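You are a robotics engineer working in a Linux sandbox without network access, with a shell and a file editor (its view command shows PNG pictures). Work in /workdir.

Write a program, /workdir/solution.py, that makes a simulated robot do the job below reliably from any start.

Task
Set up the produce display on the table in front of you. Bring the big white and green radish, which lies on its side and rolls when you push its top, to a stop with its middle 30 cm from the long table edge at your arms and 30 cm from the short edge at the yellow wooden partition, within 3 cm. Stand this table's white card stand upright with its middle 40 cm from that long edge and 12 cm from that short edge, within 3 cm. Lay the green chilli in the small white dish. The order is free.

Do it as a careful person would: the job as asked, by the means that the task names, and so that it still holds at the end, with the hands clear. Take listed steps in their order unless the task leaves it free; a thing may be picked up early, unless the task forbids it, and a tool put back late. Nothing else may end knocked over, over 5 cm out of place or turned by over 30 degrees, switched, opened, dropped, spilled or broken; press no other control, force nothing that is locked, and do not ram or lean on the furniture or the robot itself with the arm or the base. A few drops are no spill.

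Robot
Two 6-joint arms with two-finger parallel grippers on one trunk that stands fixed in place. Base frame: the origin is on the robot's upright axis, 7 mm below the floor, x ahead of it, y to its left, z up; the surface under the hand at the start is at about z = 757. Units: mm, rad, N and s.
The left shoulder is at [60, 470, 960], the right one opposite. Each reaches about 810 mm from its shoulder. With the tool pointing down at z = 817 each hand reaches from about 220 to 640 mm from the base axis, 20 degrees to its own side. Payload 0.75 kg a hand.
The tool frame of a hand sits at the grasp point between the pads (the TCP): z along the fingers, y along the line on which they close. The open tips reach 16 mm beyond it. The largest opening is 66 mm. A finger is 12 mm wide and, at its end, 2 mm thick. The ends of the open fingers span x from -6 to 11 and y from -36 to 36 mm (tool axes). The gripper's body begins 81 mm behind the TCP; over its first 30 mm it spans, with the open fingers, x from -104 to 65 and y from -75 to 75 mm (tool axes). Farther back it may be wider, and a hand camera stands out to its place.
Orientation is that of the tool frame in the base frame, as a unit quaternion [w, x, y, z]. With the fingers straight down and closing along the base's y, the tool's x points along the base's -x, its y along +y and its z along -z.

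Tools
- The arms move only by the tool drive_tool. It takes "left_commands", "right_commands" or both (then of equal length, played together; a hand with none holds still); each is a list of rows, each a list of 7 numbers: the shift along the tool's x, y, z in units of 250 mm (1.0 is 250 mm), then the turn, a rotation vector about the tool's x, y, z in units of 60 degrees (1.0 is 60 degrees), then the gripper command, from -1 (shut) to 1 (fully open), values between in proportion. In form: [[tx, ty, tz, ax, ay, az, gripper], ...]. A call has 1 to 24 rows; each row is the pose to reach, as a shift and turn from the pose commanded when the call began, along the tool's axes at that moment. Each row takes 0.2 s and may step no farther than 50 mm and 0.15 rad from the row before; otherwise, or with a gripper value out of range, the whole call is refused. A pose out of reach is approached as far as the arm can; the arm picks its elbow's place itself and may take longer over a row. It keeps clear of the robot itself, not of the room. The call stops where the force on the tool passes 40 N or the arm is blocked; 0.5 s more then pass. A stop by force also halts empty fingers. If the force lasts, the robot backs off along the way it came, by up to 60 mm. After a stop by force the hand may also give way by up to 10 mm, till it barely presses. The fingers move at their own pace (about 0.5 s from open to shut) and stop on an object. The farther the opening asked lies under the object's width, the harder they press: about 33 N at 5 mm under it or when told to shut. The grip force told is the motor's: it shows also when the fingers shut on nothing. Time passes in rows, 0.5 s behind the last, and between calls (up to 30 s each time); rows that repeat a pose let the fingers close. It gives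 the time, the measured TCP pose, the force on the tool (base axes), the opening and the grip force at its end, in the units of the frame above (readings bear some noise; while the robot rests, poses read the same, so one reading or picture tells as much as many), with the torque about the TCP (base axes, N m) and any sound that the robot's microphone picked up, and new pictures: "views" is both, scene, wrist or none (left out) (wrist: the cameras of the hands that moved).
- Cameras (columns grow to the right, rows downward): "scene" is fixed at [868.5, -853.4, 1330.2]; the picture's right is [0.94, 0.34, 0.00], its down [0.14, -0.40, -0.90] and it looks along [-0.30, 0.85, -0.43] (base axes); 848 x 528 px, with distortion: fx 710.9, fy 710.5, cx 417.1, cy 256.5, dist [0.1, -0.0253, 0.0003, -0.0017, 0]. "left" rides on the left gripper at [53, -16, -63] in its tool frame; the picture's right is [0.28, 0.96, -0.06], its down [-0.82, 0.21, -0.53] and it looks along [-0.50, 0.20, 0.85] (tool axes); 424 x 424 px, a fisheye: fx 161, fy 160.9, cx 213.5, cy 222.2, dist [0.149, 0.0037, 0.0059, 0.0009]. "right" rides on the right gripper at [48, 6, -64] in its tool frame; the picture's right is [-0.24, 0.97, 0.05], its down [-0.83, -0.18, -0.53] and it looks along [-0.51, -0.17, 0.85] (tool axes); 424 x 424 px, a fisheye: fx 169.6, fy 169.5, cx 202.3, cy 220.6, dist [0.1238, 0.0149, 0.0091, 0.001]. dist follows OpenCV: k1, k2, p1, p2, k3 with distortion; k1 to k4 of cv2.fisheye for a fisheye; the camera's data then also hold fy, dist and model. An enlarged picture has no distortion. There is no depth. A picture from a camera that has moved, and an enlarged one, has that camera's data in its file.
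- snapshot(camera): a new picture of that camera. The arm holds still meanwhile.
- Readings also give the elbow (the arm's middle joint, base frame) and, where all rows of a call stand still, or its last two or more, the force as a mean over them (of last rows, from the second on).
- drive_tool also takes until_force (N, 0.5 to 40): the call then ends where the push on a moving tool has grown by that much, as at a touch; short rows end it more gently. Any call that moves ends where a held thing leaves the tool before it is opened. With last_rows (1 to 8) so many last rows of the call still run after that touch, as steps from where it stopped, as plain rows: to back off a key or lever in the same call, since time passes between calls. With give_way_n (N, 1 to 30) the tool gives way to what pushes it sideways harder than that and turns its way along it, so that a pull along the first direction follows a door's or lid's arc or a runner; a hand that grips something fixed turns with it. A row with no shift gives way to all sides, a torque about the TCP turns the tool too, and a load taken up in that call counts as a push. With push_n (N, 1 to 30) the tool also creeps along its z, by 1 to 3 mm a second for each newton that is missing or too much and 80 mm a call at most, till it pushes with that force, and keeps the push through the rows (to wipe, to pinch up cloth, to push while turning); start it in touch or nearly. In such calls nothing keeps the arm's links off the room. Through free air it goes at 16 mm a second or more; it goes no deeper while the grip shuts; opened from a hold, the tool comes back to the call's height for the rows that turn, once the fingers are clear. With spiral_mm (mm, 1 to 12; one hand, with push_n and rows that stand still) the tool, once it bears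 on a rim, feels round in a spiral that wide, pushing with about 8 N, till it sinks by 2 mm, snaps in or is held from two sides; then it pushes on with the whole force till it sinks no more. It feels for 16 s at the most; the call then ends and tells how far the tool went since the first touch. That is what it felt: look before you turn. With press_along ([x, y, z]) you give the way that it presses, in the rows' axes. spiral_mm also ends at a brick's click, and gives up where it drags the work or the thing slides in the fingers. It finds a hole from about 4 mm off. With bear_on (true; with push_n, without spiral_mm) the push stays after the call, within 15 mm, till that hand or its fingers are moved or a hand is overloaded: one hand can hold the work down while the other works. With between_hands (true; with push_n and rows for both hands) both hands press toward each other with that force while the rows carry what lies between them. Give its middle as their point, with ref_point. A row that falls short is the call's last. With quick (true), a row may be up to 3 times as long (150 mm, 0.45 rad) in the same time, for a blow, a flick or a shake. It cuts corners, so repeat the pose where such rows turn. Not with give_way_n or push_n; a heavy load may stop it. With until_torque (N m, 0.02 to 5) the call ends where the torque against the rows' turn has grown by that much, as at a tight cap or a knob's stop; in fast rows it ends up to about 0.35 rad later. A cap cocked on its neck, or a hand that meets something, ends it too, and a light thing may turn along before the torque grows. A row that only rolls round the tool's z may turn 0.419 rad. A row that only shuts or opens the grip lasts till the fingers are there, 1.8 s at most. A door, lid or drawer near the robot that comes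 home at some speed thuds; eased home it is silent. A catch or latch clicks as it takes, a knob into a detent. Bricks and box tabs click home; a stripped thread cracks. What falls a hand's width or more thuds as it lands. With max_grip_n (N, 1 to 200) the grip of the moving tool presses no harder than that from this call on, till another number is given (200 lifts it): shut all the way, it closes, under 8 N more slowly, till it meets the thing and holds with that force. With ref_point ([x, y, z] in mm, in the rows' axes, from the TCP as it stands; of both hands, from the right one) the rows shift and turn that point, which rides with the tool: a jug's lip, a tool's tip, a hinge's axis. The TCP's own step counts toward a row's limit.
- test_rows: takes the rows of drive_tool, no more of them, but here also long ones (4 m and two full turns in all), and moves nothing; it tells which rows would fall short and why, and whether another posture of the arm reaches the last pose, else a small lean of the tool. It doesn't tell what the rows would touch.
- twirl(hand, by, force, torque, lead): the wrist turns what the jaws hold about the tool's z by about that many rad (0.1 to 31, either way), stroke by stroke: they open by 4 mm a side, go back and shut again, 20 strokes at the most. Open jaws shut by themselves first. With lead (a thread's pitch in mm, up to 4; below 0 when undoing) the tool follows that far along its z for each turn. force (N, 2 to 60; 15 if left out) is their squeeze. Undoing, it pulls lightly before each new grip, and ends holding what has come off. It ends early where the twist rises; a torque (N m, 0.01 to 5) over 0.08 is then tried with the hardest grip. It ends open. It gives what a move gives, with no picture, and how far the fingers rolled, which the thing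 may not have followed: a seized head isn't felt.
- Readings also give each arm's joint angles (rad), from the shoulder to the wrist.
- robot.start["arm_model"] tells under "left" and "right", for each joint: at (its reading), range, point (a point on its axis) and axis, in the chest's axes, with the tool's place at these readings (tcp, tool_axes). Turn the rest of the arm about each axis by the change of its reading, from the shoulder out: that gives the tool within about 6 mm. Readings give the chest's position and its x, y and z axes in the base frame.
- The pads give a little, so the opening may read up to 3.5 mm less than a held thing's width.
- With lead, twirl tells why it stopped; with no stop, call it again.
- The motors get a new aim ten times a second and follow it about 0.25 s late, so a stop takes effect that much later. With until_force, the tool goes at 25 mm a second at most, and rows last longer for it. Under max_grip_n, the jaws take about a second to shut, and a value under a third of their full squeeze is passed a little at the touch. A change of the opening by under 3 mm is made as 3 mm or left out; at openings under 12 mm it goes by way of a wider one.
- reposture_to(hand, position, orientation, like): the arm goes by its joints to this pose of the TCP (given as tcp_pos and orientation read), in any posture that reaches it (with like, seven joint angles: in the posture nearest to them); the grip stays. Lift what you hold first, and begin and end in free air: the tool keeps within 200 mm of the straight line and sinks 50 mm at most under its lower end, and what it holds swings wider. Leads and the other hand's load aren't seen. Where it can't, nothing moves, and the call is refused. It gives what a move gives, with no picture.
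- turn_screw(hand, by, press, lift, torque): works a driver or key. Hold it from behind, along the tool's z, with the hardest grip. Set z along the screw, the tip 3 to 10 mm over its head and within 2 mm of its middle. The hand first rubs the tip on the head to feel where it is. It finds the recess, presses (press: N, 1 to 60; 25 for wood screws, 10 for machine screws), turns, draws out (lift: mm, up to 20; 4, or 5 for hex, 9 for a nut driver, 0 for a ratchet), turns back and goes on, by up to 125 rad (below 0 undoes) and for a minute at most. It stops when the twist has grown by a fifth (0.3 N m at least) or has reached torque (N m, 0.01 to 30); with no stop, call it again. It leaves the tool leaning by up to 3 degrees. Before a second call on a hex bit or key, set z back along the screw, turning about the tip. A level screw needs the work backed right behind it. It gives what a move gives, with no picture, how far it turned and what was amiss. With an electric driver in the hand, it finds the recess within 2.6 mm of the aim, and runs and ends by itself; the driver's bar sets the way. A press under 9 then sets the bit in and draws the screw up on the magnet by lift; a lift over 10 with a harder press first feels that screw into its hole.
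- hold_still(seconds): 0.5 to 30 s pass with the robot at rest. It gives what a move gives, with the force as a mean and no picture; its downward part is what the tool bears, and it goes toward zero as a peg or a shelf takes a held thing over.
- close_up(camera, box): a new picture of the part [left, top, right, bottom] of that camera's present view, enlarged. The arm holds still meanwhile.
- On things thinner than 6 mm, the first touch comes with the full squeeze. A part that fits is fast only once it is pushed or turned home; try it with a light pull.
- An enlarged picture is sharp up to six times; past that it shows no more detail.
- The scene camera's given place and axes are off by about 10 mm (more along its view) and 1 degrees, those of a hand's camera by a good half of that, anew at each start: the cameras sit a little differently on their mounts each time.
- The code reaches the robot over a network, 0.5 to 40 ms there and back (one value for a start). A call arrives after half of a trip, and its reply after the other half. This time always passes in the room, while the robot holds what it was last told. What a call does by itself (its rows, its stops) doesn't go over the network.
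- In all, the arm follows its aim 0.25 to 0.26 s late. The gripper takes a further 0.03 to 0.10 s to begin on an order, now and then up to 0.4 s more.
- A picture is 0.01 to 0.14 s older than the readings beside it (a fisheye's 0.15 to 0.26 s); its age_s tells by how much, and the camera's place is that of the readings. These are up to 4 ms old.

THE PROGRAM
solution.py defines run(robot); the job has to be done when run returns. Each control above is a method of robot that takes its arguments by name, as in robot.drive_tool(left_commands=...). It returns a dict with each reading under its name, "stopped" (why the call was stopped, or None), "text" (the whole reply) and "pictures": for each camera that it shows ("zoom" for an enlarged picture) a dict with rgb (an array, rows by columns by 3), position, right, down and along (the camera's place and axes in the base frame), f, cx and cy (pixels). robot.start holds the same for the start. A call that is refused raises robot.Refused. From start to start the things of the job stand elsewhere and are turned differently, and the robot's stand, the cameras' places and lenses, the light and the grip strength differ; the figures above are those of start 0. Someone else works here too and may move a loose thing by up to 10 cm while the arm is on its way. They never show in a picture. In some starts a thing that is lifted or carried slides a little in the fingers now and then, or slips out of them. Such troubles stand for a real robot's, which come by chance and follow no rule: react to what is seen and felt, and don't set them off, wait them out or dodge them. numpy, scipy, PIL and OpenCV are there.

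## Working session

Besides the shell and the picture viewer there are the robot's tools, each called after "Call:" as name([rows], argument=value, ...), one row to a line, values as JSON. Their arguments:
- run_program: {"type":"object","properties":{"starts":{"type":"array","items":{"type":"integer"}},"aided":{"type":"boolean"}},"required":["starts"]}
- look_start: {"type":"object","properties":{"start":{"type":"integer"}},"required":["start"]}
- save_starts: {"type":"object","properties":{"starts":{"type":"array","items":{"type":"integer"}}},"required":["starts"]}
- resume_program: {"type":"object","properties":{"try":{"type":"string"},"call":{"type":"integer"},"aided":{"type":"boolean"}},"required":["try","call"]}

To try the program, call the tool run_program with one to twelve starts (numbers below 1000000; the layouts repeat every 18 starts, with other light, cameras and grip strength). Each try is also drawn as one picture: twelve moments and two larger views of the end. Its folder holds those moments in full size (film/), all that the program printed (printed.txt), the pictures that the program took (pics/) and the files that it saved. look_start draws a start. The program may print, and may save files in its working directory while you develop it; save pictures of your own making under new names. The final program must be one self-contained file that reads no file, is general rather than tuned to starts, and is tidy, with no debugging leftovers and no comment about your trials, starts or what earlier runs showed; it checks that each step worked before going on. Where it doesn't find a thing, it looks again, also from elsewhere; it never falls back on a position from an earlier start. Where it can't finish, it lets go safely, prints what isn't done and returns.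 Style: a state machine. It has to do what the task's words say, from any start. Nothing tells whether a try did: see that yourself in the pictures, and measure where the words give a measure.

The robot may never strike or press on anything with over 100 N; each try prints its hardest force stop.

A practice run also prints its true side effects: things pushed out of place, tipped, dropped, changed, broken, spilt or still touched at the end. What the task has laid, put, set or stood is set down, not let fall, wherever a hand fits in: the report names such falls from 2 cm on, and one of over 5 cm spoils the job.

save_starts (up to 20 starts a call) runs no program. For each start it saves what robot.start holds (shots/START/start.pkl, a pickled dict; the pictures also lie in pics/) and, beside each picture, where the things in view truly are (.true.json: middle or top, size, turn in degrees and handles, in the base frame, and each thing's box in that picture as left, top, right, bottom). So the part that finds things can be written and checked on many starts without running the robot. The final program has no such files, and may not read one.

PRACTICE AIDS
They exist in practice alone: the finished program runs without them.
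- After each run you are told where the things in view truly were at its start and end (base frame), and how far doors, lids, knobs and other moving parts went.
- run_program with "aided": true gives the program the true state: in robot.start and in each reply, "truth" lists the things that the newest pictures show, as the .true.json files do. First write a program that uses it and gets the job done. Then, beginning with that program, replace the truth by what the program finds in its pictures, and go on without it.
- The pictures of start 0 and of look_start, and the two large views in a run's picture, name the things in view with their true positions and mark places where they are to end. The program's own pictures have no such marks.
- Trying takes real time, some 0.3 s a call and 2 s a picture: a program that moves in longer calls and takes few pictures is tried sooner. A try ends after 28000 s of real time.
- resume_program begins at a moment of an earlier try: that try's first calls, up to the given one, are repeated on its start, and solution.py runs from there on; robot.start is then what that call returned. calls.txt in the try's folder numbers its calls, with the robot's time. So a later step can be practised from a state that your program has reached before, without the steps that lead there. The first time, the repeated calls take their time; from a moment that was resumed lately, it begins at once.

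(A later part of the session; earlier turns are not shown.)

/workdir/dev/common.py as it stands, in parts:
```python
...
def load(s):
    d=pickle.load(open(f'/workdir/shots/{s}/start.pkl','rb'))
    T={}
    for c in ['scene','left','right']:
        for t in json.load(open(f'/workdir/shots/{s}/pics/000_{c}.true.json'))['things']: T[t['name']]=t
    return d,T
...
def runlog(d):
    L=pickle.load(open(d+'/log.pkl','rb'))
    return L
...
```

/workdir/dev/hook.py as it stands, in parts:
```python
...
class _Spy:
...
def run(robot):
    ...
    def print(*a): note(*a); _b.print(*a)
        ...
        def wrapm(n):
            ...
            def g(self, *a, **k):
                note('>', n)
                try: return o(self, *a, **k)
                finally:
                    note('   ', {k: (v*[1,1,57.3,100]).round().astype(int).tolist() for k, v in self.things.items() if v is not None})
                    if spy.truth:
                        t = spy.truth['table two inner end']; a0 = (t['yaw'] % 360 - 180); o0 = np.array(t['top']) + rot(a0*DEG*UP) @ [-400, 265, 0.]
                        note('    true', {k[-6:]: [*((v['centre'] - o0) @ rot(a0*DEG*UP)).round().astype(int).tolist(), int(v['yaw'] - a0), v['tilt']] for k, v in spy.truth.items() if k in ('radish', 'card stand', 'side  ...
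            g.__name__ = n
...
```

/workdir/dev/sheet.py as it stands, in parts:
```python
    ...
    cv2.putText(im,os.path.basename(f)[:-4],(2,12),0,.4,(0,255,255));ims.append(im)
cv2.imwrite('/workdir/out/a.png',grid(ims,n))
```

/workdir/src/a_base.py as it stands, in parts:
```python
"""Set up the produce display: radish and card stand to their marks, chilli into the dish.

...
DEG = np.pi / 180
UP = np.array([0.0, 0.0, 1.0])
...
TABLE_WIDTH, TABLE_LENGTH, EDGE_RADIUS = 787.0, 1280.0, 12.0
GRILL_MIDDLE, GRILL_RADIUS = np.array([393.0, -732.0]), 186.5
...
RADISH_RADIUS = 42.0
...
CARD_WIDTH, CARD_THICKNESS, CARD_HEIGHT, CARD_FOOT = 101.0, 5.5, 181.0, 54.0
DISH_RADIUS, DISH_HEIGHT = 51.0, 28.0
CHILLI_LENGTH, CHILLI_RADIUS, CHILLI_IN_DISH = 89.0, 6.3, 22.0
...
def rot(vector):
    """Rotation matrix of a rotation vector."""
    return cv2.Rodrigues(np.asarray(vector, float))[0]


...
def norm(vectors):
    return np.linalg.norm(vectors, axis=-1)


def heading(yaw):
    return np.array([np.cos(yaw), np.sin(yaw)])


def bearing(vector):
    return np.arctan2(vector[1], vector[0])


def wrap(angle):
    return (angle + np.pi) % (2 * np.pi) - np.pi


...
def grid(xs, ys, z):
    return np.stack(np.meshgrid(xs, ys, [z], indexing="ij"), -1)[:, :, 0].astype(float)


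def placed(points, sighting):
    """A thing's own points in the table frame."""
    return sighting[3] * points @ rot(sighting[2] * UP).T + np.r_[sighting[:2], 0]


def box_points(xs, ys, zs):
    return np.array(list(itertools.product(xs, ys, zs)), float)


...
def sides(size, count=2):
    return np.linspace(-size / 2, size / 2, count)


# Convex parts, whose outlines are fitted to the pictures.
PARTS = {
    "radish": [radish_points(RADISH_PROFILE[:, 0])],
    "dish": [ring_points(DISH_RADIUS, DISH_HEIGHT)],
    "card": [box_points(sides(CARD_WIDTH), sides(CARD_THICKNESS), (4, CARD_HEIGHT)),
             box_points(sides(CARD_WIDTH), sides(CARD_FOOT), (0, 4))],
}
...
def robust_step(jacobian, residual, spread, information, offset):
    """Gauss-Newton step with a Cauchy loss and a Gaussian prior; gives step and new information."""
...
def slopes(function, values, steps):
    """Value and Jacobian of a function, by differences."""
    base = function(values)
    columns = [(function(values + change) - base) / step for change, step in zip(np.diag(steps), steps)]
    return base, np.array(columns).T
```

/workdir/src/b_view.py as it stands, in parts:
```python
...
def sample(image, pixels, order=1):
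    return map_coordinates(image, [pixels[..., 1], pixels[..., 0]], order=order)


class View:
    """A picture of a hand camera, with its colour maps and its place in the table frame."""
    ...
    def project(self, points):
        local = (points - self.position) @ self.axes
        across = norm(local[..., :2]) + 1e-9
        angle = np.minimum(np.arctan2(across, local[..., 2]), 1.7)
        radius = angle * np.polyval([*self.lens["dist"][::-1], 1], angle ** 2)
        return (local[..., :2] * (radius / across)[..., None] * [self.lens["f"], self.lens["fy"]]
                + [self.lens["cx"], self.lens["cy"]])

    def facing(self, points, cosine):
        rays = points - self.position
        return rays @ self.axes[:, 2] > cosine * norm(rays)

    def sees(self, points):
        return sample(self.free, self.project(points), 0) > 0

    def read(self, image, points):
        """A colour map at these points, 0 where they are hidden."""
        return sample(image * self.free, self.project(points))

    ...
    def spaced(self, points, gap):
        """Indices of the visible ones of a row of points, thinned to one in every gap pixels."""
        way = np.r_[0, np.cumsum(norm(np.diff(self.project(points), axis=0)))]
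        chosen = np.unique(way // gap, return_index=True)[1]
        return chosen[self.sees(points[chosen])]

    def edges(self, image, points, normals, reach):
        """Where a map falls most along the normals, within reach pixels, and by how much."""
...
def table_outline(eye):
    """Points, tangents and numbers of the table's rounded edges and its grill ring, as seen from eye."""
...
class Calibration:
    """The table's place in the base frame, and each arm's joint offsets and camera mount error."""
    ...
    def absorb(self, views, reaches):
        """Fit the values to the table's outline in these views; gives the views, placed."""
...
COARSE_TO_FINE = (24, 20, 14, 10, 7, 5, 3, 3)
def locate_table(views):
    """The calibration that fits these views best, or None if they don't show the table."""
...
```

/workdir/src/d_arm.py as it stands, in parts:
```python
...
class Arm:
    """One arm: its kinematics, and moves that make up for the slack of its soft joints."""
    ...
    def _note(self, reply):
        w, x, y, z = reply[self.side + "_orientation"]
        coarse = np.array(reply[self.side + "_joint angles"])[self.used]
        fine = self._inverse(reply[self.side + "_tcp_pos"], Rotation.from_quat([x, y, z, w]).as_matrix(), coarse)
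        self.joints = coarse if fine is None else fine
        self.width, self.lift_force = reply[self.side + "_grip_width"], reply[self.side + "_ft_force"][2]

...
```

```bash
cd /workdir; cat > src/c_find.py <<'E'
# ---------------------------------------------------------------- finding the things

def outline(view, corners):
    """The outline of a convex part in a view, as weights of its corners: points and tangents."""
    rays = corners - view.position
    rays /= norm(rays)[:, None]
    ahead = rays.mean(0) / norm(rays.mean(0))
    across = np.cross(view.axes[:, 1], ahead)
    flat = rays @ np.c_[across, np.cross(ahead, across)] / np.maximum(rays @ ahead, 0.05)[:, None]
    hull = cv2.convexHull(np.float32(1000 * flat), returnPoints=False).ravel()
    unit = np.eye(len(corners))
    points, tangents = [], []
    for first, last in zip(hull, np.roll(hull, -1)):
        count = int(norm(corners[last] - corners[first]) / 4) + 1
        for share in (np.arange(count) + 0.5) / count:
            points.append((1 - share) * unit[first] + share * unit[last])
            tangents.append(unit[last] - unit[first])
    return np.array(points), np.array(tangents)


def covered(view, parts, margin=3):
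    """The pixels that these convex parts hide."""
    mask = np.zeros_like(view.free)
    for corners in parts:
        if view.facing(corners, 0.4).any():
            cv2.fillPoly(mask, [np.int32(view.project(outline(view, corners)[0] @ corners).round())], 1)
    return cv2.dilate(mask, np.ones((2 * margin + 1, 2 * margin + 1)))


def without(view, things):
    """The view with these things, given by name, taken as hidden."""
    view = copy.copy(view)
    parts = [placed(part, sighting) for name, sighting in things.items() if sighting is not None
             for part in PARTS[name]]
    view.free = view.free * (1 - covered(view, parts))
    return view


def outline_misses(name, view, sighting, reach):
    """For each part: how far its outline lies off the picture's edges, slopes, and the points tried."""
    colour = view.pale if name == "radish" else view.white
    for index, part in enumerate(PARTS[name]):
        corners = placed(part, sighting)
        weights, tangents = outline(view, corners)
        chosen = view.spaced(weights @ corners, 4)
        in_front = covered(view, [placed(other, sighting) for other in PARTS[name][:index]])
        chosen = chosen[sample(in_front, view.project(weights[chosen] @ corners), 0) == 0]
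        own, points = weights[chosen] @ part, weights[chosen] @ corners
        normals = view.normals(points, tangents[chosen] @ corners)
        per_mm = view.lens["f"] / norm(corners.mean(0) - view.position)
        pixels, contrast = view.edges(colour, points, normals, np.clip(reach * per_mm, 2.5, 20))
        sharp = contrast > 0.12

        def misses(values):
            away = view.project(placed(own[sharp], values)) - pixels[sharp]
            return np.sum(away * normals[sharp], 1) / (0.7 + 1.2 * per_mm)

        yield *slopes(misses, sighting, [0.1, 0.1, 0.001, 0.001]), len(points)


def fit_outline(name, views, guess, reaches=(20, 14, 9, 6, 4), scale_spread=0.05):
    """Fit a thing to its outline; gives the sighting and the share of the outline that bears it out."""
    information = np.diag(np.array([40, 40, 0.4, scale_spread]) ** -2.0)
    sighting = np.array(guess, float)
    for reach in reaches:
        misses, jacobians, counts = zip(*(part for view in views for part in outline_misses(name, view, sighting, reach)))
        misses = np.concatenate(misses)
        sighting += robust_step(np.vstack(jacobians), misses, reach / 4, information, sighting - guess)[0]
    if not 0.82 < sighting[3] < 1.2:
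        return sighting, 0.0
    return sighting, np.sum(abs(misses) < 1.5) / max(sum(counts), 20)


TOP_X, TOP_Y = np.arange(-10, TABLE_WIDTH, 4.0), np.arange(-900, 10, 4.0)


def plan_view(view, colour, z):
    """A colour map as seen from straight above, for things at height z."""
    return view.read(colour, grid(TOP_X, TOP_Y, z))


def peaks(score, least, count):
    """The cells of the highest, separate tops of a map."""
    score, cells = score.copy(), []
    while len(cells) < count and score.max() > least:
        cells.append(np.unravel_index(score.argmax(), score.shape))
        cv2.circle(score, (int(cells[-1][1]), int(cells[-1][0])), 14, 0, -1)
    return cells


def disc(radius, size):
    inside = np.float32(norm(np.indices((size, size)).T - size // 2) <= radius)
    return inside / inside.sum()


def radish_guesses(views):
    """Wide green patches, with the way from their white side."""
    yaws = np.arange(0, 360, 6) * DEG
    for view in views:
        patches = cv2.filter2D(plan_view(view, view.green, RADISH_RADIUS), -1, disc(10, 21))
        for i, j in peaks(patches, 0.3, 2):
            green = np.array([TOP_X[i], TOP_Y[j]])
            tail = box_points(np.arange(-130, -50, 10), sides(60, 7), [RADISH_RADIUS])
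            whiteness = [view.read(view.white, placed(tail, np.r_[green, yaw, 1])).mean() for yaw in yaws]
            if max(whiteness) > 0.25:
                yaw = yaws[np.argmax(whiteness)]
                yield np.r_[green - 48 * heading(yaw), wrap(yaw), 1]


def dish_guesses(views):
    """White discs with no white around them."""
    around = np.float32((disc(17, 35) > 0) & (disc(14.5, 35) == 0))
    for view in views:
        discs = cv2.filter2D(plan_view(view, view.white, DISH_HEIGHT), -1, disc(12, 35) - around / around.sum())
        for i, j in peaks(discs, 0.3, 2):
            yield np.array([TOP_X[i], TOP_Y[j], 0, 1])


def card_guesses(views):
    """Lines on the table over which the views agree that it is white up to a card's height."""
    total, weight = 0, 0
    for view in views:
        levels = [view.project(grid(TOP_X, TOP_Y, z)) for z in np.linspace(10, CARD_HEIGHT - 15, 7)]
        total = total + sum(sample(np.minimum(2 * view.white, 1) * view.free, pixels) for pixels in levels)
        weight = weight + sum(sample(np.float32(view.free), pixels) for pixels in levels)
    columns = np.float32(total / (weight + 5))
    yaws = np.arange(-90, 90, 10) * DEG
    lines = []
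    for yaw in yaws:
        cells = np.int32(np.round(12 + np.outer(sides(22, 45), heading(yaw))))
        kernel = np.zeros((25, 25), np.float32)
        np.add.at(kernel, tuple(cells.T), 1 / len(cells))
        lines.append(cv2.filter2D(columns, -1, kernel))
    for i, j in peaks(np.max(lines, 0) - 0.5 * cv2.blur(columns, (25, 25)), 0.15, 4):
        yield np.array([TOP_X[i], TOP_Y[j], yaws[np.argmax([line[i, j] for line in lines])], 1])


GUESSES = {"radish": radish_guesses, "dish": dish_guesses, "card": card_guesses}


def find_solid(name, views, last=None):
    """Where the radish, the dish or the card stand is in these views, or None."""
    guesses = [] if last is None else [last]
    for guess in GUESSES[name](views):
        if all(norm(guess[:2] - other[:2]) > 10 or abs(wrap(guess[2] - other[2])) > 0.2 for other in guesses):
            guesses.append(guess if last is None else np.r_[guess[:3], last[3]])
    fits = [fit_outline(name, views, guess, scale_spread=0.05 if last is None else 0.005) for guess in guesses
            if norm(guess[:2] - GRILL_MIDDLE) > GRILL_RADIUS - 50]
    sighting, share = max(fits, key=lambda fit: fit[1], default=(None, 0))
    return sighting if share > 0.6 else None


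def chilli_in(view, z):
    """The most chilli-like thin green streak in a view, taken to lie at height z, or None."""
    points = grid(np.arange(-10, TABLE_WIDTH, 1.5), np.arange(-1000, 10, 1.5), z)
    pixels = view.project(points)
    count, labels, stats, _ = cv2.connectedComponentsWithStats(np.uint8(sample(view.green * view.free, pixels) > 0.5))
    streaks = []
    for label in range(1, count):
        if not 150 < stats[label, cv2.CC_STAT_AREA] < 1200:
            continue
        streak = points[labels == label][:, :2]
        middle = streak.mean(0)
        along, across = np.linalg.svd(streak - middle, full_matrices=False)[2]
        way = (streak - middle) @ along
        length, width = np.ptp(way), 4 * np.std((streak - middle) @ across)
        middle = middle + along * (way.max() + way.min()) / 2
        whole = view.sees(np.c_[middle + np.outer(sides(length + 12, 7), along), np.full(7, z)]).all()
        if whole and 60 < length < 115 and width < 0.33 * length:
            on_grill = norm(middle - GRILL_MIDDLE) < GRILL_RADIUS
            streaks.append((abs(length - CHILLI_LENGTH) + 100 * on_grill, np.r_[middle, bearing(along), 1]))
    return min(streaks, key=lambda item: item[0], default=(0, None))[1]


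def find_chilli(views, z):
    """Where the chilli is, by the view that has it nearest and most from above, or None."""
    found = [(view, chilli_in(view, z)) for view in views]
    found = [(view.position[2] + 2 * norm(view.position[:2] - sighting[:2])
              + 1000 * (norm(sighting[:2] - GRILL_MIDDLE) < GRILL_RADIUS), sighting)
             for view, sighting in found if sighting is not None]
    return min(found, key=lambda item: item[0], default=(0, None))[1]


E
cat > dev/off.py <<'E'
import sys,glob,pickle,time,os
exec(''.join(open(f).read() for f in sorted(glob.glob('/workdir/src/*.py'))))
np.set_printoptions(precision=1,suppress=True,linewidth=220)
class Fake: pass
NAMES={'radish':'radish','dish':'side dish','card':'card stand','chilli':'green chilli'}
def replay(run):
    L=pickle.load(open(run+'/log.pkl','rb')); r=Fake(); r.start=L[0][2]
    arms={s:Arm(r,s) for s in('left','right')}; V=[]; T={}
    for i,(n,k,rep) in enumerate(L):
        for t in rep.get('truth') or []: T[t['name']]=t
        for s,p in rep['pictures'].items():
            if s in arms and i: arms[s]._note(rep); v=View(arms[s],p); v.truth=dict(T); v.call=i; V.append(v)
    return arms,V,L
def start_truth(run):
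    import json
    s=int(run.split('start')[-1].split('_')[0])%18; T={}
    for c in ['scene','left','right']:
        for t in json.load(open(f'/workdir/shots/{s}/pics/000_{c}.true.json'))['things']: T[t['name']]=t
    return T
def in_table(T,name):
    t=T['table two inner end']; a=(t['yaw']%360-180)*DEG; o=np.array(t['top'])+rot(a*UP)@[-400,265,0.]
    x=T[NAMES[name]]; return np.r_[((x['centre']-o)@rot(a*UP))[:2],x['yaw']*DEG-a,x['size'][0]]
def draw(v,things={}):
    im=v.lens['rgb'][...,::-1].copy()
    cs,_=cv2.findContours(v.free,cv2.RETR_LIST,cv2.CHAIN_APPROX_NONE); cv2.drawContours(im,cs,-1,(120,120,120))
    P=[table_outline(v.position)[0]]
    for n,s in things.items():
        if s is None: continue
        if n=='chilli': P.append(placed(box_points(sides(89,20),[0],[6]),s)); continue
        for part in PARTS[n]:
            c=placed(part,s); P.append(outline(v,c)[0]@c)
    for k,p in enumerate(P):
        for u in v.project(p[v.facing(p,.3)]): cv2.circle(im,(int(round(u[0])),int(round(u[1]))),0,(255,0,255) if k else (255,255,0),-1)
    return im
def sheet(ims,n,name='/workdir/out/a.png'):
    ims=[im if im.ndim==3 else cv2.cvtColor(np.uint8(np.clip(im,0,1)*255),cv2.COLOR_GRAY2BGR) for im in ims]
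    while len(ims)%n: ims.append(ims[0]*0)
    cv2.imwrite(name,np.vstack([np.hstack(ims[i:i+n]) for i in range(0,len(ims),n)]))
E
cat > dev/t1.py <<'E'
exec(open('/workdir/dev/off.py').read())
E={n:[] for n in NAMES}
for run in sorted(glob.glob('/workdir/runs/00[89]*')):
    t0=time.time(); arms,V,L=replay(run); T=V[-1].truth
    cal=locate_table(V[:2])
    if cal is None: print(run,'none'); continue
    cal=Calibration(cal.values[[0,1,3]]); W=cal.absorb(V,COARSE_TO_FINE)
    t=T['table two inner end']; a=(t['yaw']%360-180)*DEG; o=np.array(t['top'])+rot(a*UP)@[-400,265,0.]
    out=[run[-7:],(cal.values[:3]-o)@rot(a*UP),round(cal.agreeing.sum()/cal.checked,2)]
    use=[W[4],W[5],W[-2],W[-1]]; th={}
    for n in NAMES:
        vs=[without(v,{k:x for k,x in th.items() if n!='chilli' or k=='radish'}) for v in use]
        s=find_chilli(vs,6.3) if n=='chilli' else find_solid(n,vs)
        th[n]=s
        if s is None: out+=[n,None]; continue
        g=in_table(T,n); e=np.r_[s[:2]-g[:2],0 if n=='dish' else wrap(2*(s[2]-g[2]))/2/DEG,g[3]/s[3]]; E[n].append(e)
        out+=[n[0],e.round().astype(int)]+([] if n=='chilli' else [round(fit_outline(n,vs,s,(4,))[1],2)])
    print(*out,round(time.time()-t0))
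for n in E: print(n,np.mean(E[n],0),np.std(E[n],0))
E
python3 dev/t1.py
```

```text
start20 [ 5.9 -0.2  2.1] 0.88 r [ -8  -2  -1 171] 0.94 d [ -6  -3   0 100] 1.0 c [-4 -7  0 97] 0.79 c [-9  3 -1 87] 5
_start3 [ 6.6 -1.7 -2.4] 0.77 r [ -5  -2   0 172] 0.97 d [ -4  -3   0 100] 1.0 c [ -8  -7   0 103] 0.73 c [-5 -5  1 88] 5
start36 [ 4.5 -2.2 -3.5] 0.94 r [ -7   0   0 173] 0.97 d [-5 -1  0 99] 0.97 c [-3 -5  0 99] 0.79 c [-12   3   0  88] 5
start37 [ 1.7 11.4  0.4] 0.9 r [ -6  -5   0 171] 0.96 d [-7 -6  0 99] 1.0 c [-8 -4  0 95] 0.78 c [-6 -6  2 93] 5
start40 [ 5.7  3.4 -6.3] 0.95 r [ -6  -4   0 171] 0.97 d [-6 -5  0 98] 1.0 c [-5 -6 -1 97] 0.83 c [-4 -6  0 86] 4
start41 [ 0.9  6.6 -3.4] 0.81 r [ -7  -3   1 173] 0.96 d [ -5  -5   0 101] 1.0 c [-7 -5  1 98] 0.76 c [-9 -4  1 93] 4
start42 [ 7.9 -2.  -1.5] 0.94 r [ -5  -4   0 172] 0.99 d [ -6  -8   0 100] 1.0 c [-4 -5  0 97] 0.8 c [-1 -2  1 86] 4
start43 [10.1  5.8 -4.3] 0.76 r [ -8  -5   1 172] 0.91 d [-13  -6   0  99] 0.99 c [-10  -5  -1  96] 0.82 c [-11  -6   2  87] 4
start44 [-3.5  1.1 -0.1] 0.92 r [ -7  -1  -1 171] 0.96 d [ -5  -3   0 100] 1.0 c [ -8  -5  -1 103] 0.78 c [-5  1  0 87] 5
start45 [ 5.6  2.9 -3.9] 0.93 r [ -7  -2   0 173] 0.91 d [ -7  -5   0 101] 1.0 c [ -8  -6   0 104] 0.75 c [-7 -2  1 89] 5
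start46 [12.5  3.2  6.4] 0.91 r [ -8  -4   0 174] 0.97 d [ -7  -6   0 100] 1.0 c [ -9  -4   0 102] 0.75 c [-7  1  1 92] 4
start47 [ 4.1 -0.7 -2.8] 0.93 r [ -6  -1   0 173] 0.98 d [ -6  -1   0 101] 1.0 c [ -7  -4  -1 104] 0.86 c [-4 -4  0 90] 4
start49 [ 6.8  1.5 -8.4] 0.78 r [ -6  -4   1 169] 0.96 d [-6 -5  0 99] 1.0 c [-7 -3  0 99] 0.74 c [-6 -6  0 92] 5
start53 [ 2.9  0.3 -5.5] 0.86 r [ -5   0  -1 173] 0.93 d [-4 -3  0 97] 0.99 c [ -6  -4  -1 102] 0.81 c [-10   1  -1  88] 4
radish [ -6.5  -2.7  -0.  171.9] [1.  1.7 0.5 1.2]
dish [-6.2 -4.3  0.  99.6] [2.1 1.9 0.  1. ]
card [-6.8 -5.1 -0.1 99.7] [1.8 1.1 0.6 3. ]
chilli [-6.9 -2.2  0.6 89. ] [3.1 3.3 0.8 2.4]
```

```bash
cd /workdir && ls . src dev runs && cat src/a_base.py
```

```text
.:
dev
out
pics
runs
shots
solution.py
src
start0

dev:
ba.py
common.py
e1.py
e2.py
e3.py
e4.py
hook.py
kin.py
lib0.py
off.py
overview.py
sheet.py
t1.py

runs:
002_start1
004_start0
005_start0
005_start1
005_start15
005_start8
006_start14
006_start6
007_start16
007_start5
008_start20
008_start3
009_start36
009_start37
009_start40
009_start41
009_start42
009_start43
009_start44
009_start45
009_start46
009_start47
009_start49
009_start53

src:
a_base.py
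b_view.py
c_find.py
d_arm.py
"""Set up the produce display: radish and card stand to their marks, chilli into the dish.

Places are given in the table frame, in mm: the origin is the table's corner between the long edge
at the arms and the short edge at the partition, x runs away from the arms, y toward the partition
and z up. The hand cameras find that frame, and the errors of the arms, from the table's outline.

A tool pose is [x, y, z, yaw, lean_x, lean_y] of the point between the fingertips; lean is the
angle by which the fingers point away from straight down. A sighting is [x, y, yaw, scale].
"""
import copy
import itertools

import cv2
import numpy as np
from scipy.ndimage import gaussian_filter1d, map_coordinates
from scipy.spatial import cKDTree
from scipy.spatial.transform import Rotation

DEG = np.pi / 180
UP = np.array([0.0, 0.0, 1.0])

GOALS = {"radish": np.array([300.0, -300.0]), "card": np.array([400.0, -120.0])}
AIMED_MISS = {"radish": 12.0, "card": 12.0, "chilli": 20.0}
ALLOWED_MISS = 30.0
MAX_ATTEMPTS = {"radish": 7, "card": 6, "chilli": 12}

TABLE_HEIGHT = 752.0
TABLE_WIDTH, TABLE_LENGTH, EDGE_RADIUS = 787.0, 1280.0, 12.0
GRILL_MIDDLE, GRILL_RADIUS = np.array([393.0, -732.0]), 186.5
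PARTITION_X, PARTITION_Y, PARTITION_TOP, SCREEN_Y, SCREEN_TOP = 295.0, 55.0, 155.0, 72.0, 280.0

RADISH_RADIUS = 42.0
RADISH_PROFILE = np.array([[-91, 6], [-53, 33], [3, 42], [55, 40], [84, 22]], float)
CARD_WIDTH, CARD_THICKNESS, CARD_HEIGHT, CARD_FOOT = 101.0, 5.5, 181.0, 54.0
DISH_RADIUS, DISH_HEIGHT = 51.0, 28.0
CHILLI_LENGTH, CHILLI_RADIUS, CHILLI_IN_DISH = 89.0, 6.3, 22.0

FINGERS_DOWN = np.diag([-1.0, 1.0, -1.0])
FINGERTIP = np.array([2.5, 0.0, 16.0])
OPEN = 66.0
TRAVEL_HEIGHT = 250.0


class Setback(Exception):
    """A step did not work; the job looks again before it goes on."""


# ---------------------------------------------------------------- geometry

def rot(vector):
    """Rotation matrix of a rotation vector."""
    return cv2.Rodrigues(np.asarray(vector, float))[0]


def rotvec(matrix):
    return Rotation.from_matrix(matrix).as_rotvec()


def norm(vectors):
    return np.linalg.norm(vectors, axis=-1)


def heading(yaw):
    return np.array([np.cos(yaw), np.sin(yaw)])


def bearing(vector):
    return np.arctan2(vector[1], vector[0])


def wrap(angle):
    return (angle + np.pi) % (2 * np.pi) - np.pi


def tool_pose(xy, z, yaw, pitch=0.0, roll=0.0):
    """Pose with the fingers leaning ahead by pitch and to their left by roll."""
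    return np.r_[xy, z, yaw, pitch * heading(yaw) + roll * heading(yaw + np.pi / 2)]


def attitude(pose):
    return rot([pose[5], -pose[4], 0]) @ rot(pose[3] * UP) @ FINGERS_DOWN


def at_height(pose, z):
    return np.r_[pose[:2], z, pose[3:]]


def drawn_back(pose, distance):
    return np.r_[pose[:3] - distance * attitude(pose)[:, 2], pose[3:]]


def between(first, last, step):
    """Poses on the straight way from first (left out) to last, at most step apart."""
    change = last - first
    count = int(np.ceil(max(norm(change[:3]) / step, norm(change[3:]) * 250 / step, 1)))
    return [first + change * k / count for k in range(1, count + 1)]


def grid(xs, ys, z):
    return np.stack(np.meshgrid(xs, ys, [z], indexing="ij"), -1)[:, :, 0].astype(float)


def placed(points, sighting):
    """A thing's own points in the table frame."""
    return sighting[3] * points @ rot(sighting[2] * UP).T + np.r_[sighting[:2], 0]


def box_points(xs, ys, zs):
    return np.array(list(itertools.product(xs, ys, zs)), float)


def ring_points(radius, z, count=40):
    angles = np.linspace(0, 2 * np.pi, count, endpoint=False)
    return np.c_[radius * heading(angles).T, np.full(count, z)]


def radish_points(stations):
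    rings = [ring_points(np.interp(x, *RADISH_PROFILE.T), x, 24) for x in stations]
    return np.vstack(rings)[:, ::-1] + RADISH_RADIUS * UP


def sides(size, count=2):
    return np.linspace(-size / 2, size / 2, count)


# Convex parts, whose outlines are fitted to the pictures.
PARTS = {
    "radish": [radish_points(RADISH_PROFILE[:, 0])],
    "dish": [ring_points(DISH_RADIUS, DISH_HEIGHT)],
    "card": [box_points(sides(CARD_WIDTH), sides(CARD_THICKNESS), (4, CARD_HEIGHT)),
             box_points(sides(CARD_WIDTH), sides(CARD_FOOT), (0, 4))],
}
# Points on the surfaces, for keeping clear.
SURFACES = {
    "radish": radish_points(np.linspace(-91, 91, 14)),
    "dish": ring_points(DISH_RADIUS, DISH_HEIGHT),
    "card": np.vstack([box_points(sides(CARD_WIDTH, 6), [0], np.linspace(0, CARD_HEIGHT, 10)),
                       box_points(sides(CARD_WIDTH, 6), sides(CARD_FOOT), [4])]),
    "chilli": box_points(sides(CHILLI_LENGTH, 7), [0], [CHILLI_RADIUS]),
}
PARTITION = np.vstack([
    box_points(np.arange(PARTITION_X, 800, 20), [PARTITION_Y], np.linspace(0, PARTITION_TOP, 8)),
    box_points(np.arange(PARTITION_X, 800, 20), [SCREEN_Y], np.linspace(PARTITION_TOP, SCREEN_TOP, 7)),
])
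# Fingers, camera and body of a hand, in its tool frame.
HAND = np.vstack([box_points([0], sides(50, 3), [16]), box_points(sides(30), sides(90), [-30]),
                  box_points((45, 70), sides(50, 3), [-55]),
                  box_points(np.linspace(-104, 65, 6), sides(150, 5), [-81])])


def hand_points(pose):
    return (HAND - FINGERTIP) @ attitude(pose).T + pose[:3]


def robust_step(jacobian, residual, spread, information, offset):
    """Gauss-Newton step with a Cauchy loss and a Gaussian prior; gives step and new information."""
    step = np.zeros(len(offset))
    for _ in range(5):
        weighted = jacobian.T / (spread ** 2 + (residual + jacobian @ step) ** 2)
        total = information + weighted @ jacobian
        step = -np.linalg.solve(total, information @ offset + weighted @ residual)
    return step, total


def slopes(function, values, steps):
    """Value and Jacobian of a function, by differences."""
    base = function(values)
    columns = [(function(values + change) - base) / step for change, step in zip(np.diag(steps), steps)]
    return base, np.array(columns).T
```

```bash
cd /workdir && cat src/b_view.py
```

```text
# ---------------------------------------------------------------- pictures

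def sample(image, pixels, order=1):
    return map_coordinates(image, [pixels[..., 1], pixels[..., 0]], order=order)


class View:
    """A picture of a hand camera, with its colour maps and its place in the table frame."""

    def __init__(self, arm, picture):
        self.arm, self.joints, self.lens = arm, arm.joints, picture
        self.position, self.axes = arm.mount
        self.free = self._free_pixels(arm.width)
        red, green, blue = cv2.split(cv2.GaussianBlur(picture["rgb"].astype(np.float32), (0, 0), 0.7))
        self.wood = red - 0.6 * blue
        self.grey = 1 - (red - blue) / (red + 10)
        free = self.free > 0
        top = free & (self.wood >= np.percentile(self.wood[free], 75))
        level = np.median(red[top])
        blueness, greenness = blue / (red + 8), green / (red + 8)
        top_blue, top_green = min(np.median(blueness[top]), 0.4), min(np.median(greenness[top]), 0.7)
        self.wood /= level
        self.white = (np.clip((blueness - top_blue) / (0.7 - top_blue), 0, 1)
                      * np.clip((green / level - 0.25) / 0.15, 0, 1))
        self.green = (np.clip((greenness - top_green) / (1.0 - top_green), 0, 1)
                      * np.clip(((green - blue) / (green + 8) - 0.25) / 0.15, 0, 1))
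        self.pale = np.clip((greenness - top_green) / (0.92 - top_green), 0, 1) * np.clip(green / level / 0.2, 0, 1)

    def _free_pixels(self, width):
        """Pixels inside the lens's circle and off the fingers; the camera is still in the tool frame."""
        rows, columns = np.indices(self.lens["rgb"].shape[:2])
        free = np.uint8(np.hypot(columns - self.lens["cx"], rows - self.lens["cy"]) < 1.29 * self.lens["f"])
        for side in (1, -1):
            slices = []
            for back in np.linspace(-5, 75, 12):
                points = box_points(np.linspace(-10 - 0.3 * back, 15 + 0.12 * back, 6),
                                    side * (width / 2 + np.linspace(-5, 8 + 0.4 * back, 6)), [16 - back])
                slices.append(self.project(points[self.facing(points, 0.1)]))
            for pair in zip(slices, slices[1:]):
                if len(pair[0]):
                    cv2.fillConvexPoly(free, cv2.convexHull(np.int32(np.vstack(pair))), 0)
        return free

    def moved(self, position, axes):
        view = copy.copy(self)
        view.position, view.axes = position, axes
        return view

    def project(self, points):
        local = (points - self.position) @ self.axes
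        across = norm(local[..., :2]) + 1e-9
        angle = np.minimum(np.arctan2(across, local[..., 2]), 1.7)
        radius = angle * np.polyval([*self.lens["dist"][::-1], 1], angle ** 2)
        return (local[..., :2] * (radius / across)[..., None] * [self.lens["f"], self.lens["fy"]]
                + [self.lens["cx"], self.lens["cy"]])

    def facing(self, points, cosine):
        rays = points - self.position
        return rays @ self.axes[:, 2] > cosine * norm(rays)

    def sees(self, points):
        return sample(self.free, self.project(points), 0) > 0

    def read(self, image, points):
        """A colour map at these points, 0 where they are hidden."""
        return sample(image * self.free, self.project(points))

    def normals(self, points, tangents):
        """Unit normals in the picture, to the left of the tangents."""
        along = self.project(points + 0.5 * tangents / norm(tangents)[:, None]) - self.project(points)
        return np.c_[along[:, 1], -along[:, 0]] / (norm(along)[:, None] + 1e-9)

    def spaced(self, points, gap):
        """Indices of the visible ones of a row of points, thinned to one in every gap pixels."""
        way = np.r_[0, np.cumsum(norm(np.diff(self.project(points), axis=0)))]
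        chosen = np.unique(way // gap, return_index=True)[1]
        return chosen[self.sees(points[chosen])]

    def edges(self, image, points, normals, reach):
        """Where a map falls most along the normals, within reach pixels, and by how much."""
        blur = max(0.7, reach / 7)
        shifts = np.arange(-reach - 3 * blur, reach + 3 * blur + 0.1, 0.5)
        centres = self.project(points)
        pixels = centres[:, None] + normals[:, None] * shifts[:, None]
        fall = -gaussian_filter1d(sample(image, pixels), 2 * blur, axis=1, order=1) * 5 * blur
        before, here, after = fall[:, :-2], fall[:, 1:-1], fall[:, 2:]
        shifts = shifts[1:-1]
        usable = (here >= before) & (here > after) & (abs(shifts) <= reach) & (sample(self.free, pixels[:, 1:-1], 0) > 0)
        best = (np.arange(len(points)), np.argmax(usable * here * (1 - 0.35 * (shifts / reach) ** 2), axis=1))
        fine = 0.25 * (before[best] - after[best]) / np.minimum(before[best] - 2 * here[best] + after[best], -1e-9)
        return centres + normals * (shifts[best[1]] + fine * usable[best])[:, None], here[best] * usable[best]


# ---------------------------------------------------------------- the table and the arms' errors

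LONG_EDGE, SHORT_EDGE, GRILL_RING = 0, 1, 4


def table_outline(eye):
    """Points, tangents and numbers of the table's rounded edges and its grill ring, as seen from eye."""
    corners = np.array([[0, -TABLE_LENGTH, 0], [0, 0, 0], [TABLE_WIDTH, 0, 0], [TABLE_WIDTH, -TABLE_LENGTH, 0]])
    rows = []
    for number, (first, last) in enumerate(zip(corners, np.roll(corners, -1, axis=0))):
        length = norm(last - first)
        along = (last - first) / length
        outward = np.cross(UP, along)
        axis = first - EDGE_RADIUS * (outward + UP)
        to_eye = np.array([(eye - axis) @ outward, (eye - axis) @ UP])
        grazed = heading(bearing(to_eye) - np.arccos(min(1, EDGE_RADIUS / norm(to_eye))))
        start = axis + EDGE_RADIUS * (grazed[0] * outward + grazed[1] * UP)
        rows += [np.r_[start + way * along, along, number] for way in np.arange(25, length - 25, 6)]
    rows += [np.r_[spoke + np.r_[GRILL_MIDDLE, 0], spoke[1], -spoke[0], 0, GRILL_RING]
             for spoke in ring_points(GRILL_RADIUS, 1, 90)]
    rows = np.array(rows)
    rays = rows[:, :3] - eye
    crossing = eye + rays * (abs(PARTITION_Y - eye[1]) / (abs(rays[:, 1]) + 1e-6))[:, None]
    at_partition = (rows[:, 6] == SHORT_EDGE) & (crossing[:, 0] > PARTITION_X - 25) & (crossing[:, 2] > -700)
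    rows = rows[~at_partition]
    return rows[:, :3], rows[:, 3:6], rows[:, 6]


def corner_guesses(view):
    """The likeliest [x, y, yaw] of the table's corner in a picture that is placed over the table top."""
    cell = 6
    axis = np.arange(-900, 900, cell)
    flat = grid(axis, axis, 0)
    below = np.r_[view.position[:2], 0]
    found = []
    for yaw in np.arange(-60, 61, 3) * DEG:
        points = flat @ rot(yaw * UP).T + below
        pixels = view.project(points)
        seen = cv2.erode(sample(view.free, pixels, 0), np.ones((5, 5)))
        by_x, by_y = np.gradient(cv2.GaussianBlur(sample(view.wood, pixels), (0, 0), 1.2))
        long_edge = cv2.dilate(np.clip((by_x - 2 * abs(by_y)) / 0.06, 0, 1) * seen, np.ones((5, 1)))
        short_edge = cv2.dilate(np.clip((-by_y - 2 * abs(by_x)) / 0.06, 0, 1) * seen, np.ones((1, 5)))
        inside = cv2.blur(long_edge, (80, 1), anchor=(79, 0))
        beyond = cv2.blur(long_edge, (30, 1), anchor=(0, 0))
        score = np.maximum(inside - 0.3 * beyond, 0) * cv2.blur(short_edge, (1, 45), anchor=(0, 0))
        best = np.unravel_index(score.argmax(), score.shape)
        found.append((score[best], np.r_[points[best][:2], yaw]))
    guesses = []
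    for score, guess in sorted(found, key=lambda item: -item[0]):
        if score > 0.05 and all(norm((guess - other) * [1, 1, 400]) > 90 for other in guesses):
            guesses.append(guess)
    return guesses[:3]


class Calibration:
    """The table's place in the base frame, and each arm's joint offsets and camera mount error."""

    ARM_SPREAD = np.r_[np.array([0.8, 0.6, 0.6, 3, 2, 3]) * DEG, 4, 4, 4, np.full(3, 0.5 * DEG)]
    SPREAD = np.r_[30, 30, 9, 4 * DEG, ARM_SPREAD, ARM_SPREAD]
    PLAY = np.r_[1.5, 1.5, 1.5, np.full(3, 0.3 * DEG)]
    OWN = {"left": np.r_[0:16], "right": np.r_[0:4, 16:28]}

    def __init__(self, corner=(0, 0, 0)):
        self.values = np.r_[corner[:2], TABLE_HEIGHT, corner[2], np.zeros(24)]
        self.covariance = np.diag(self.SPREAD ** 2)
        self.agreeing, self.checked = np.zeros(5), 0

    def frame(self):
        return self.values[:3], rot(self.values[3] * UP)

    def offsets(self, arm):
        return self.values[self.OWN[arm.side]][4:10]

    def place(self, view, own=None):
        """The view, moved to where its camera was if the table's and its arm's values are these."""
        own = self.values[self.OWN[view.arm.side]] if own is None else own
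        tcp, axes, _ = view.arm.forward(view.joints + own[4:10])
        position, turn = view.arm.mount
        back = rot(-own[3] * UP)
        return view.moved(back @ (tcp + axes @ (position + own[10:13]) - own[:3]),
                          back @ axes @ rot(own[13:16]) @ turn)

    def _edge_misses(self, view, own, reach):
        """How far the table's outline lies off the picture's edges, with slopes and edge numbers."""
        seen = self.place(view, own)
        points, tangents, numbers = table_outline(seen.position)
        chosen = seen.spaced(points, 8)
        points, numbers, normals = points[chosen], numbers[chosen], seen.normals(points[chosen], tangents[chosen])
        ring = numbers == GRILL_RING
        pixels, contrast = seen.edges(view.wood, points, normals, reach)
        pixels[ring], contrast[ring] = seen.edges(view.grey, points[ring], normals[ring], reach)
        sharp = contrast > 0.07

        def misses(values):
            return np.sum((self.place(view, values).project(points[sharp]) - pixels[sharp]) * normals[sharp], 1)

        return *slopes(misses, own, self.SPREAD[:16] / 100), numbers[sharp], len(points)

    def absorb(self, views, reaches):
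        """Fit the values to the table's outline in these views; gives the views, placed."""
        size = len(self.values)
        prior = np.r_[self.values, np.zeros(6 * len(views))]
        information = np.diag(np.r_[np.zeros(size), np.tile(self.PLAY ** -2.0, len(views))])
        information[:size, :size] = np.linalg.inv(self.covariance + np.diag((self.SPREAD / 100) ** 2))
        picks = [np.eye(len(prior))[self.OWN[view.arm.side]] for view in views]
        for index, pick in enumerate(picks):
            pick[10:, size + 6 * index:size + 6 * index + 6] = np.eye(6)
        state = prior.copy()
        for reach in reaches:
            misses, jacobians, numbers, counts = zip(*(self._edge_misses(view, pick @ state, reach)
                                                       for view, pick in zip(views, picks)))
            misses, jacobian = np.concatenate(misses), np.vstack([j @ pick for j, pick in zip(jacobians, picks)])
            step, total = robust_step(jacobian, misses, max(0.9, reach / 5), information, state - prior)
            state += step
        self.values, self.covariance = state[:size], np.linalg.inv(total)[:size, :size]
        self.agreeing = np.bincount(np.concatenate(numbers)[abs(misses) < 1.5].astype(int), minlength=5)
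        self.checked = sum(counts)
        return [self.place(view, pick @ state) for view, pick in zip(views, picks)]

    def trusted(self):
        """Whether the last views bore out both edges that the job measures from."""
        return (self.agreeing[LONG_EDGE] >= 20 and self.agreeing[SHORT_EDGE] >= 6
                and self.agreeing.sum() >= 0.6 * self.checked)


COARSE_TO_FINE = (24, 20, 14, 10, 7, 5, 3, 3)


def locate_table(views):
    """The calibration that fits these views best, or None if they don't show the table."""
    fits = [Calibration(guess) for view in views for guess in corner_guesses(Calibration().place(view))]
    for fit in fits:
        fit.absorb(views, COARSE_TO_FINE)
    return max((fit for fit in fits if fit.trusted()), key=lambda fit: fit.agreeing.sum(), default=None)
```

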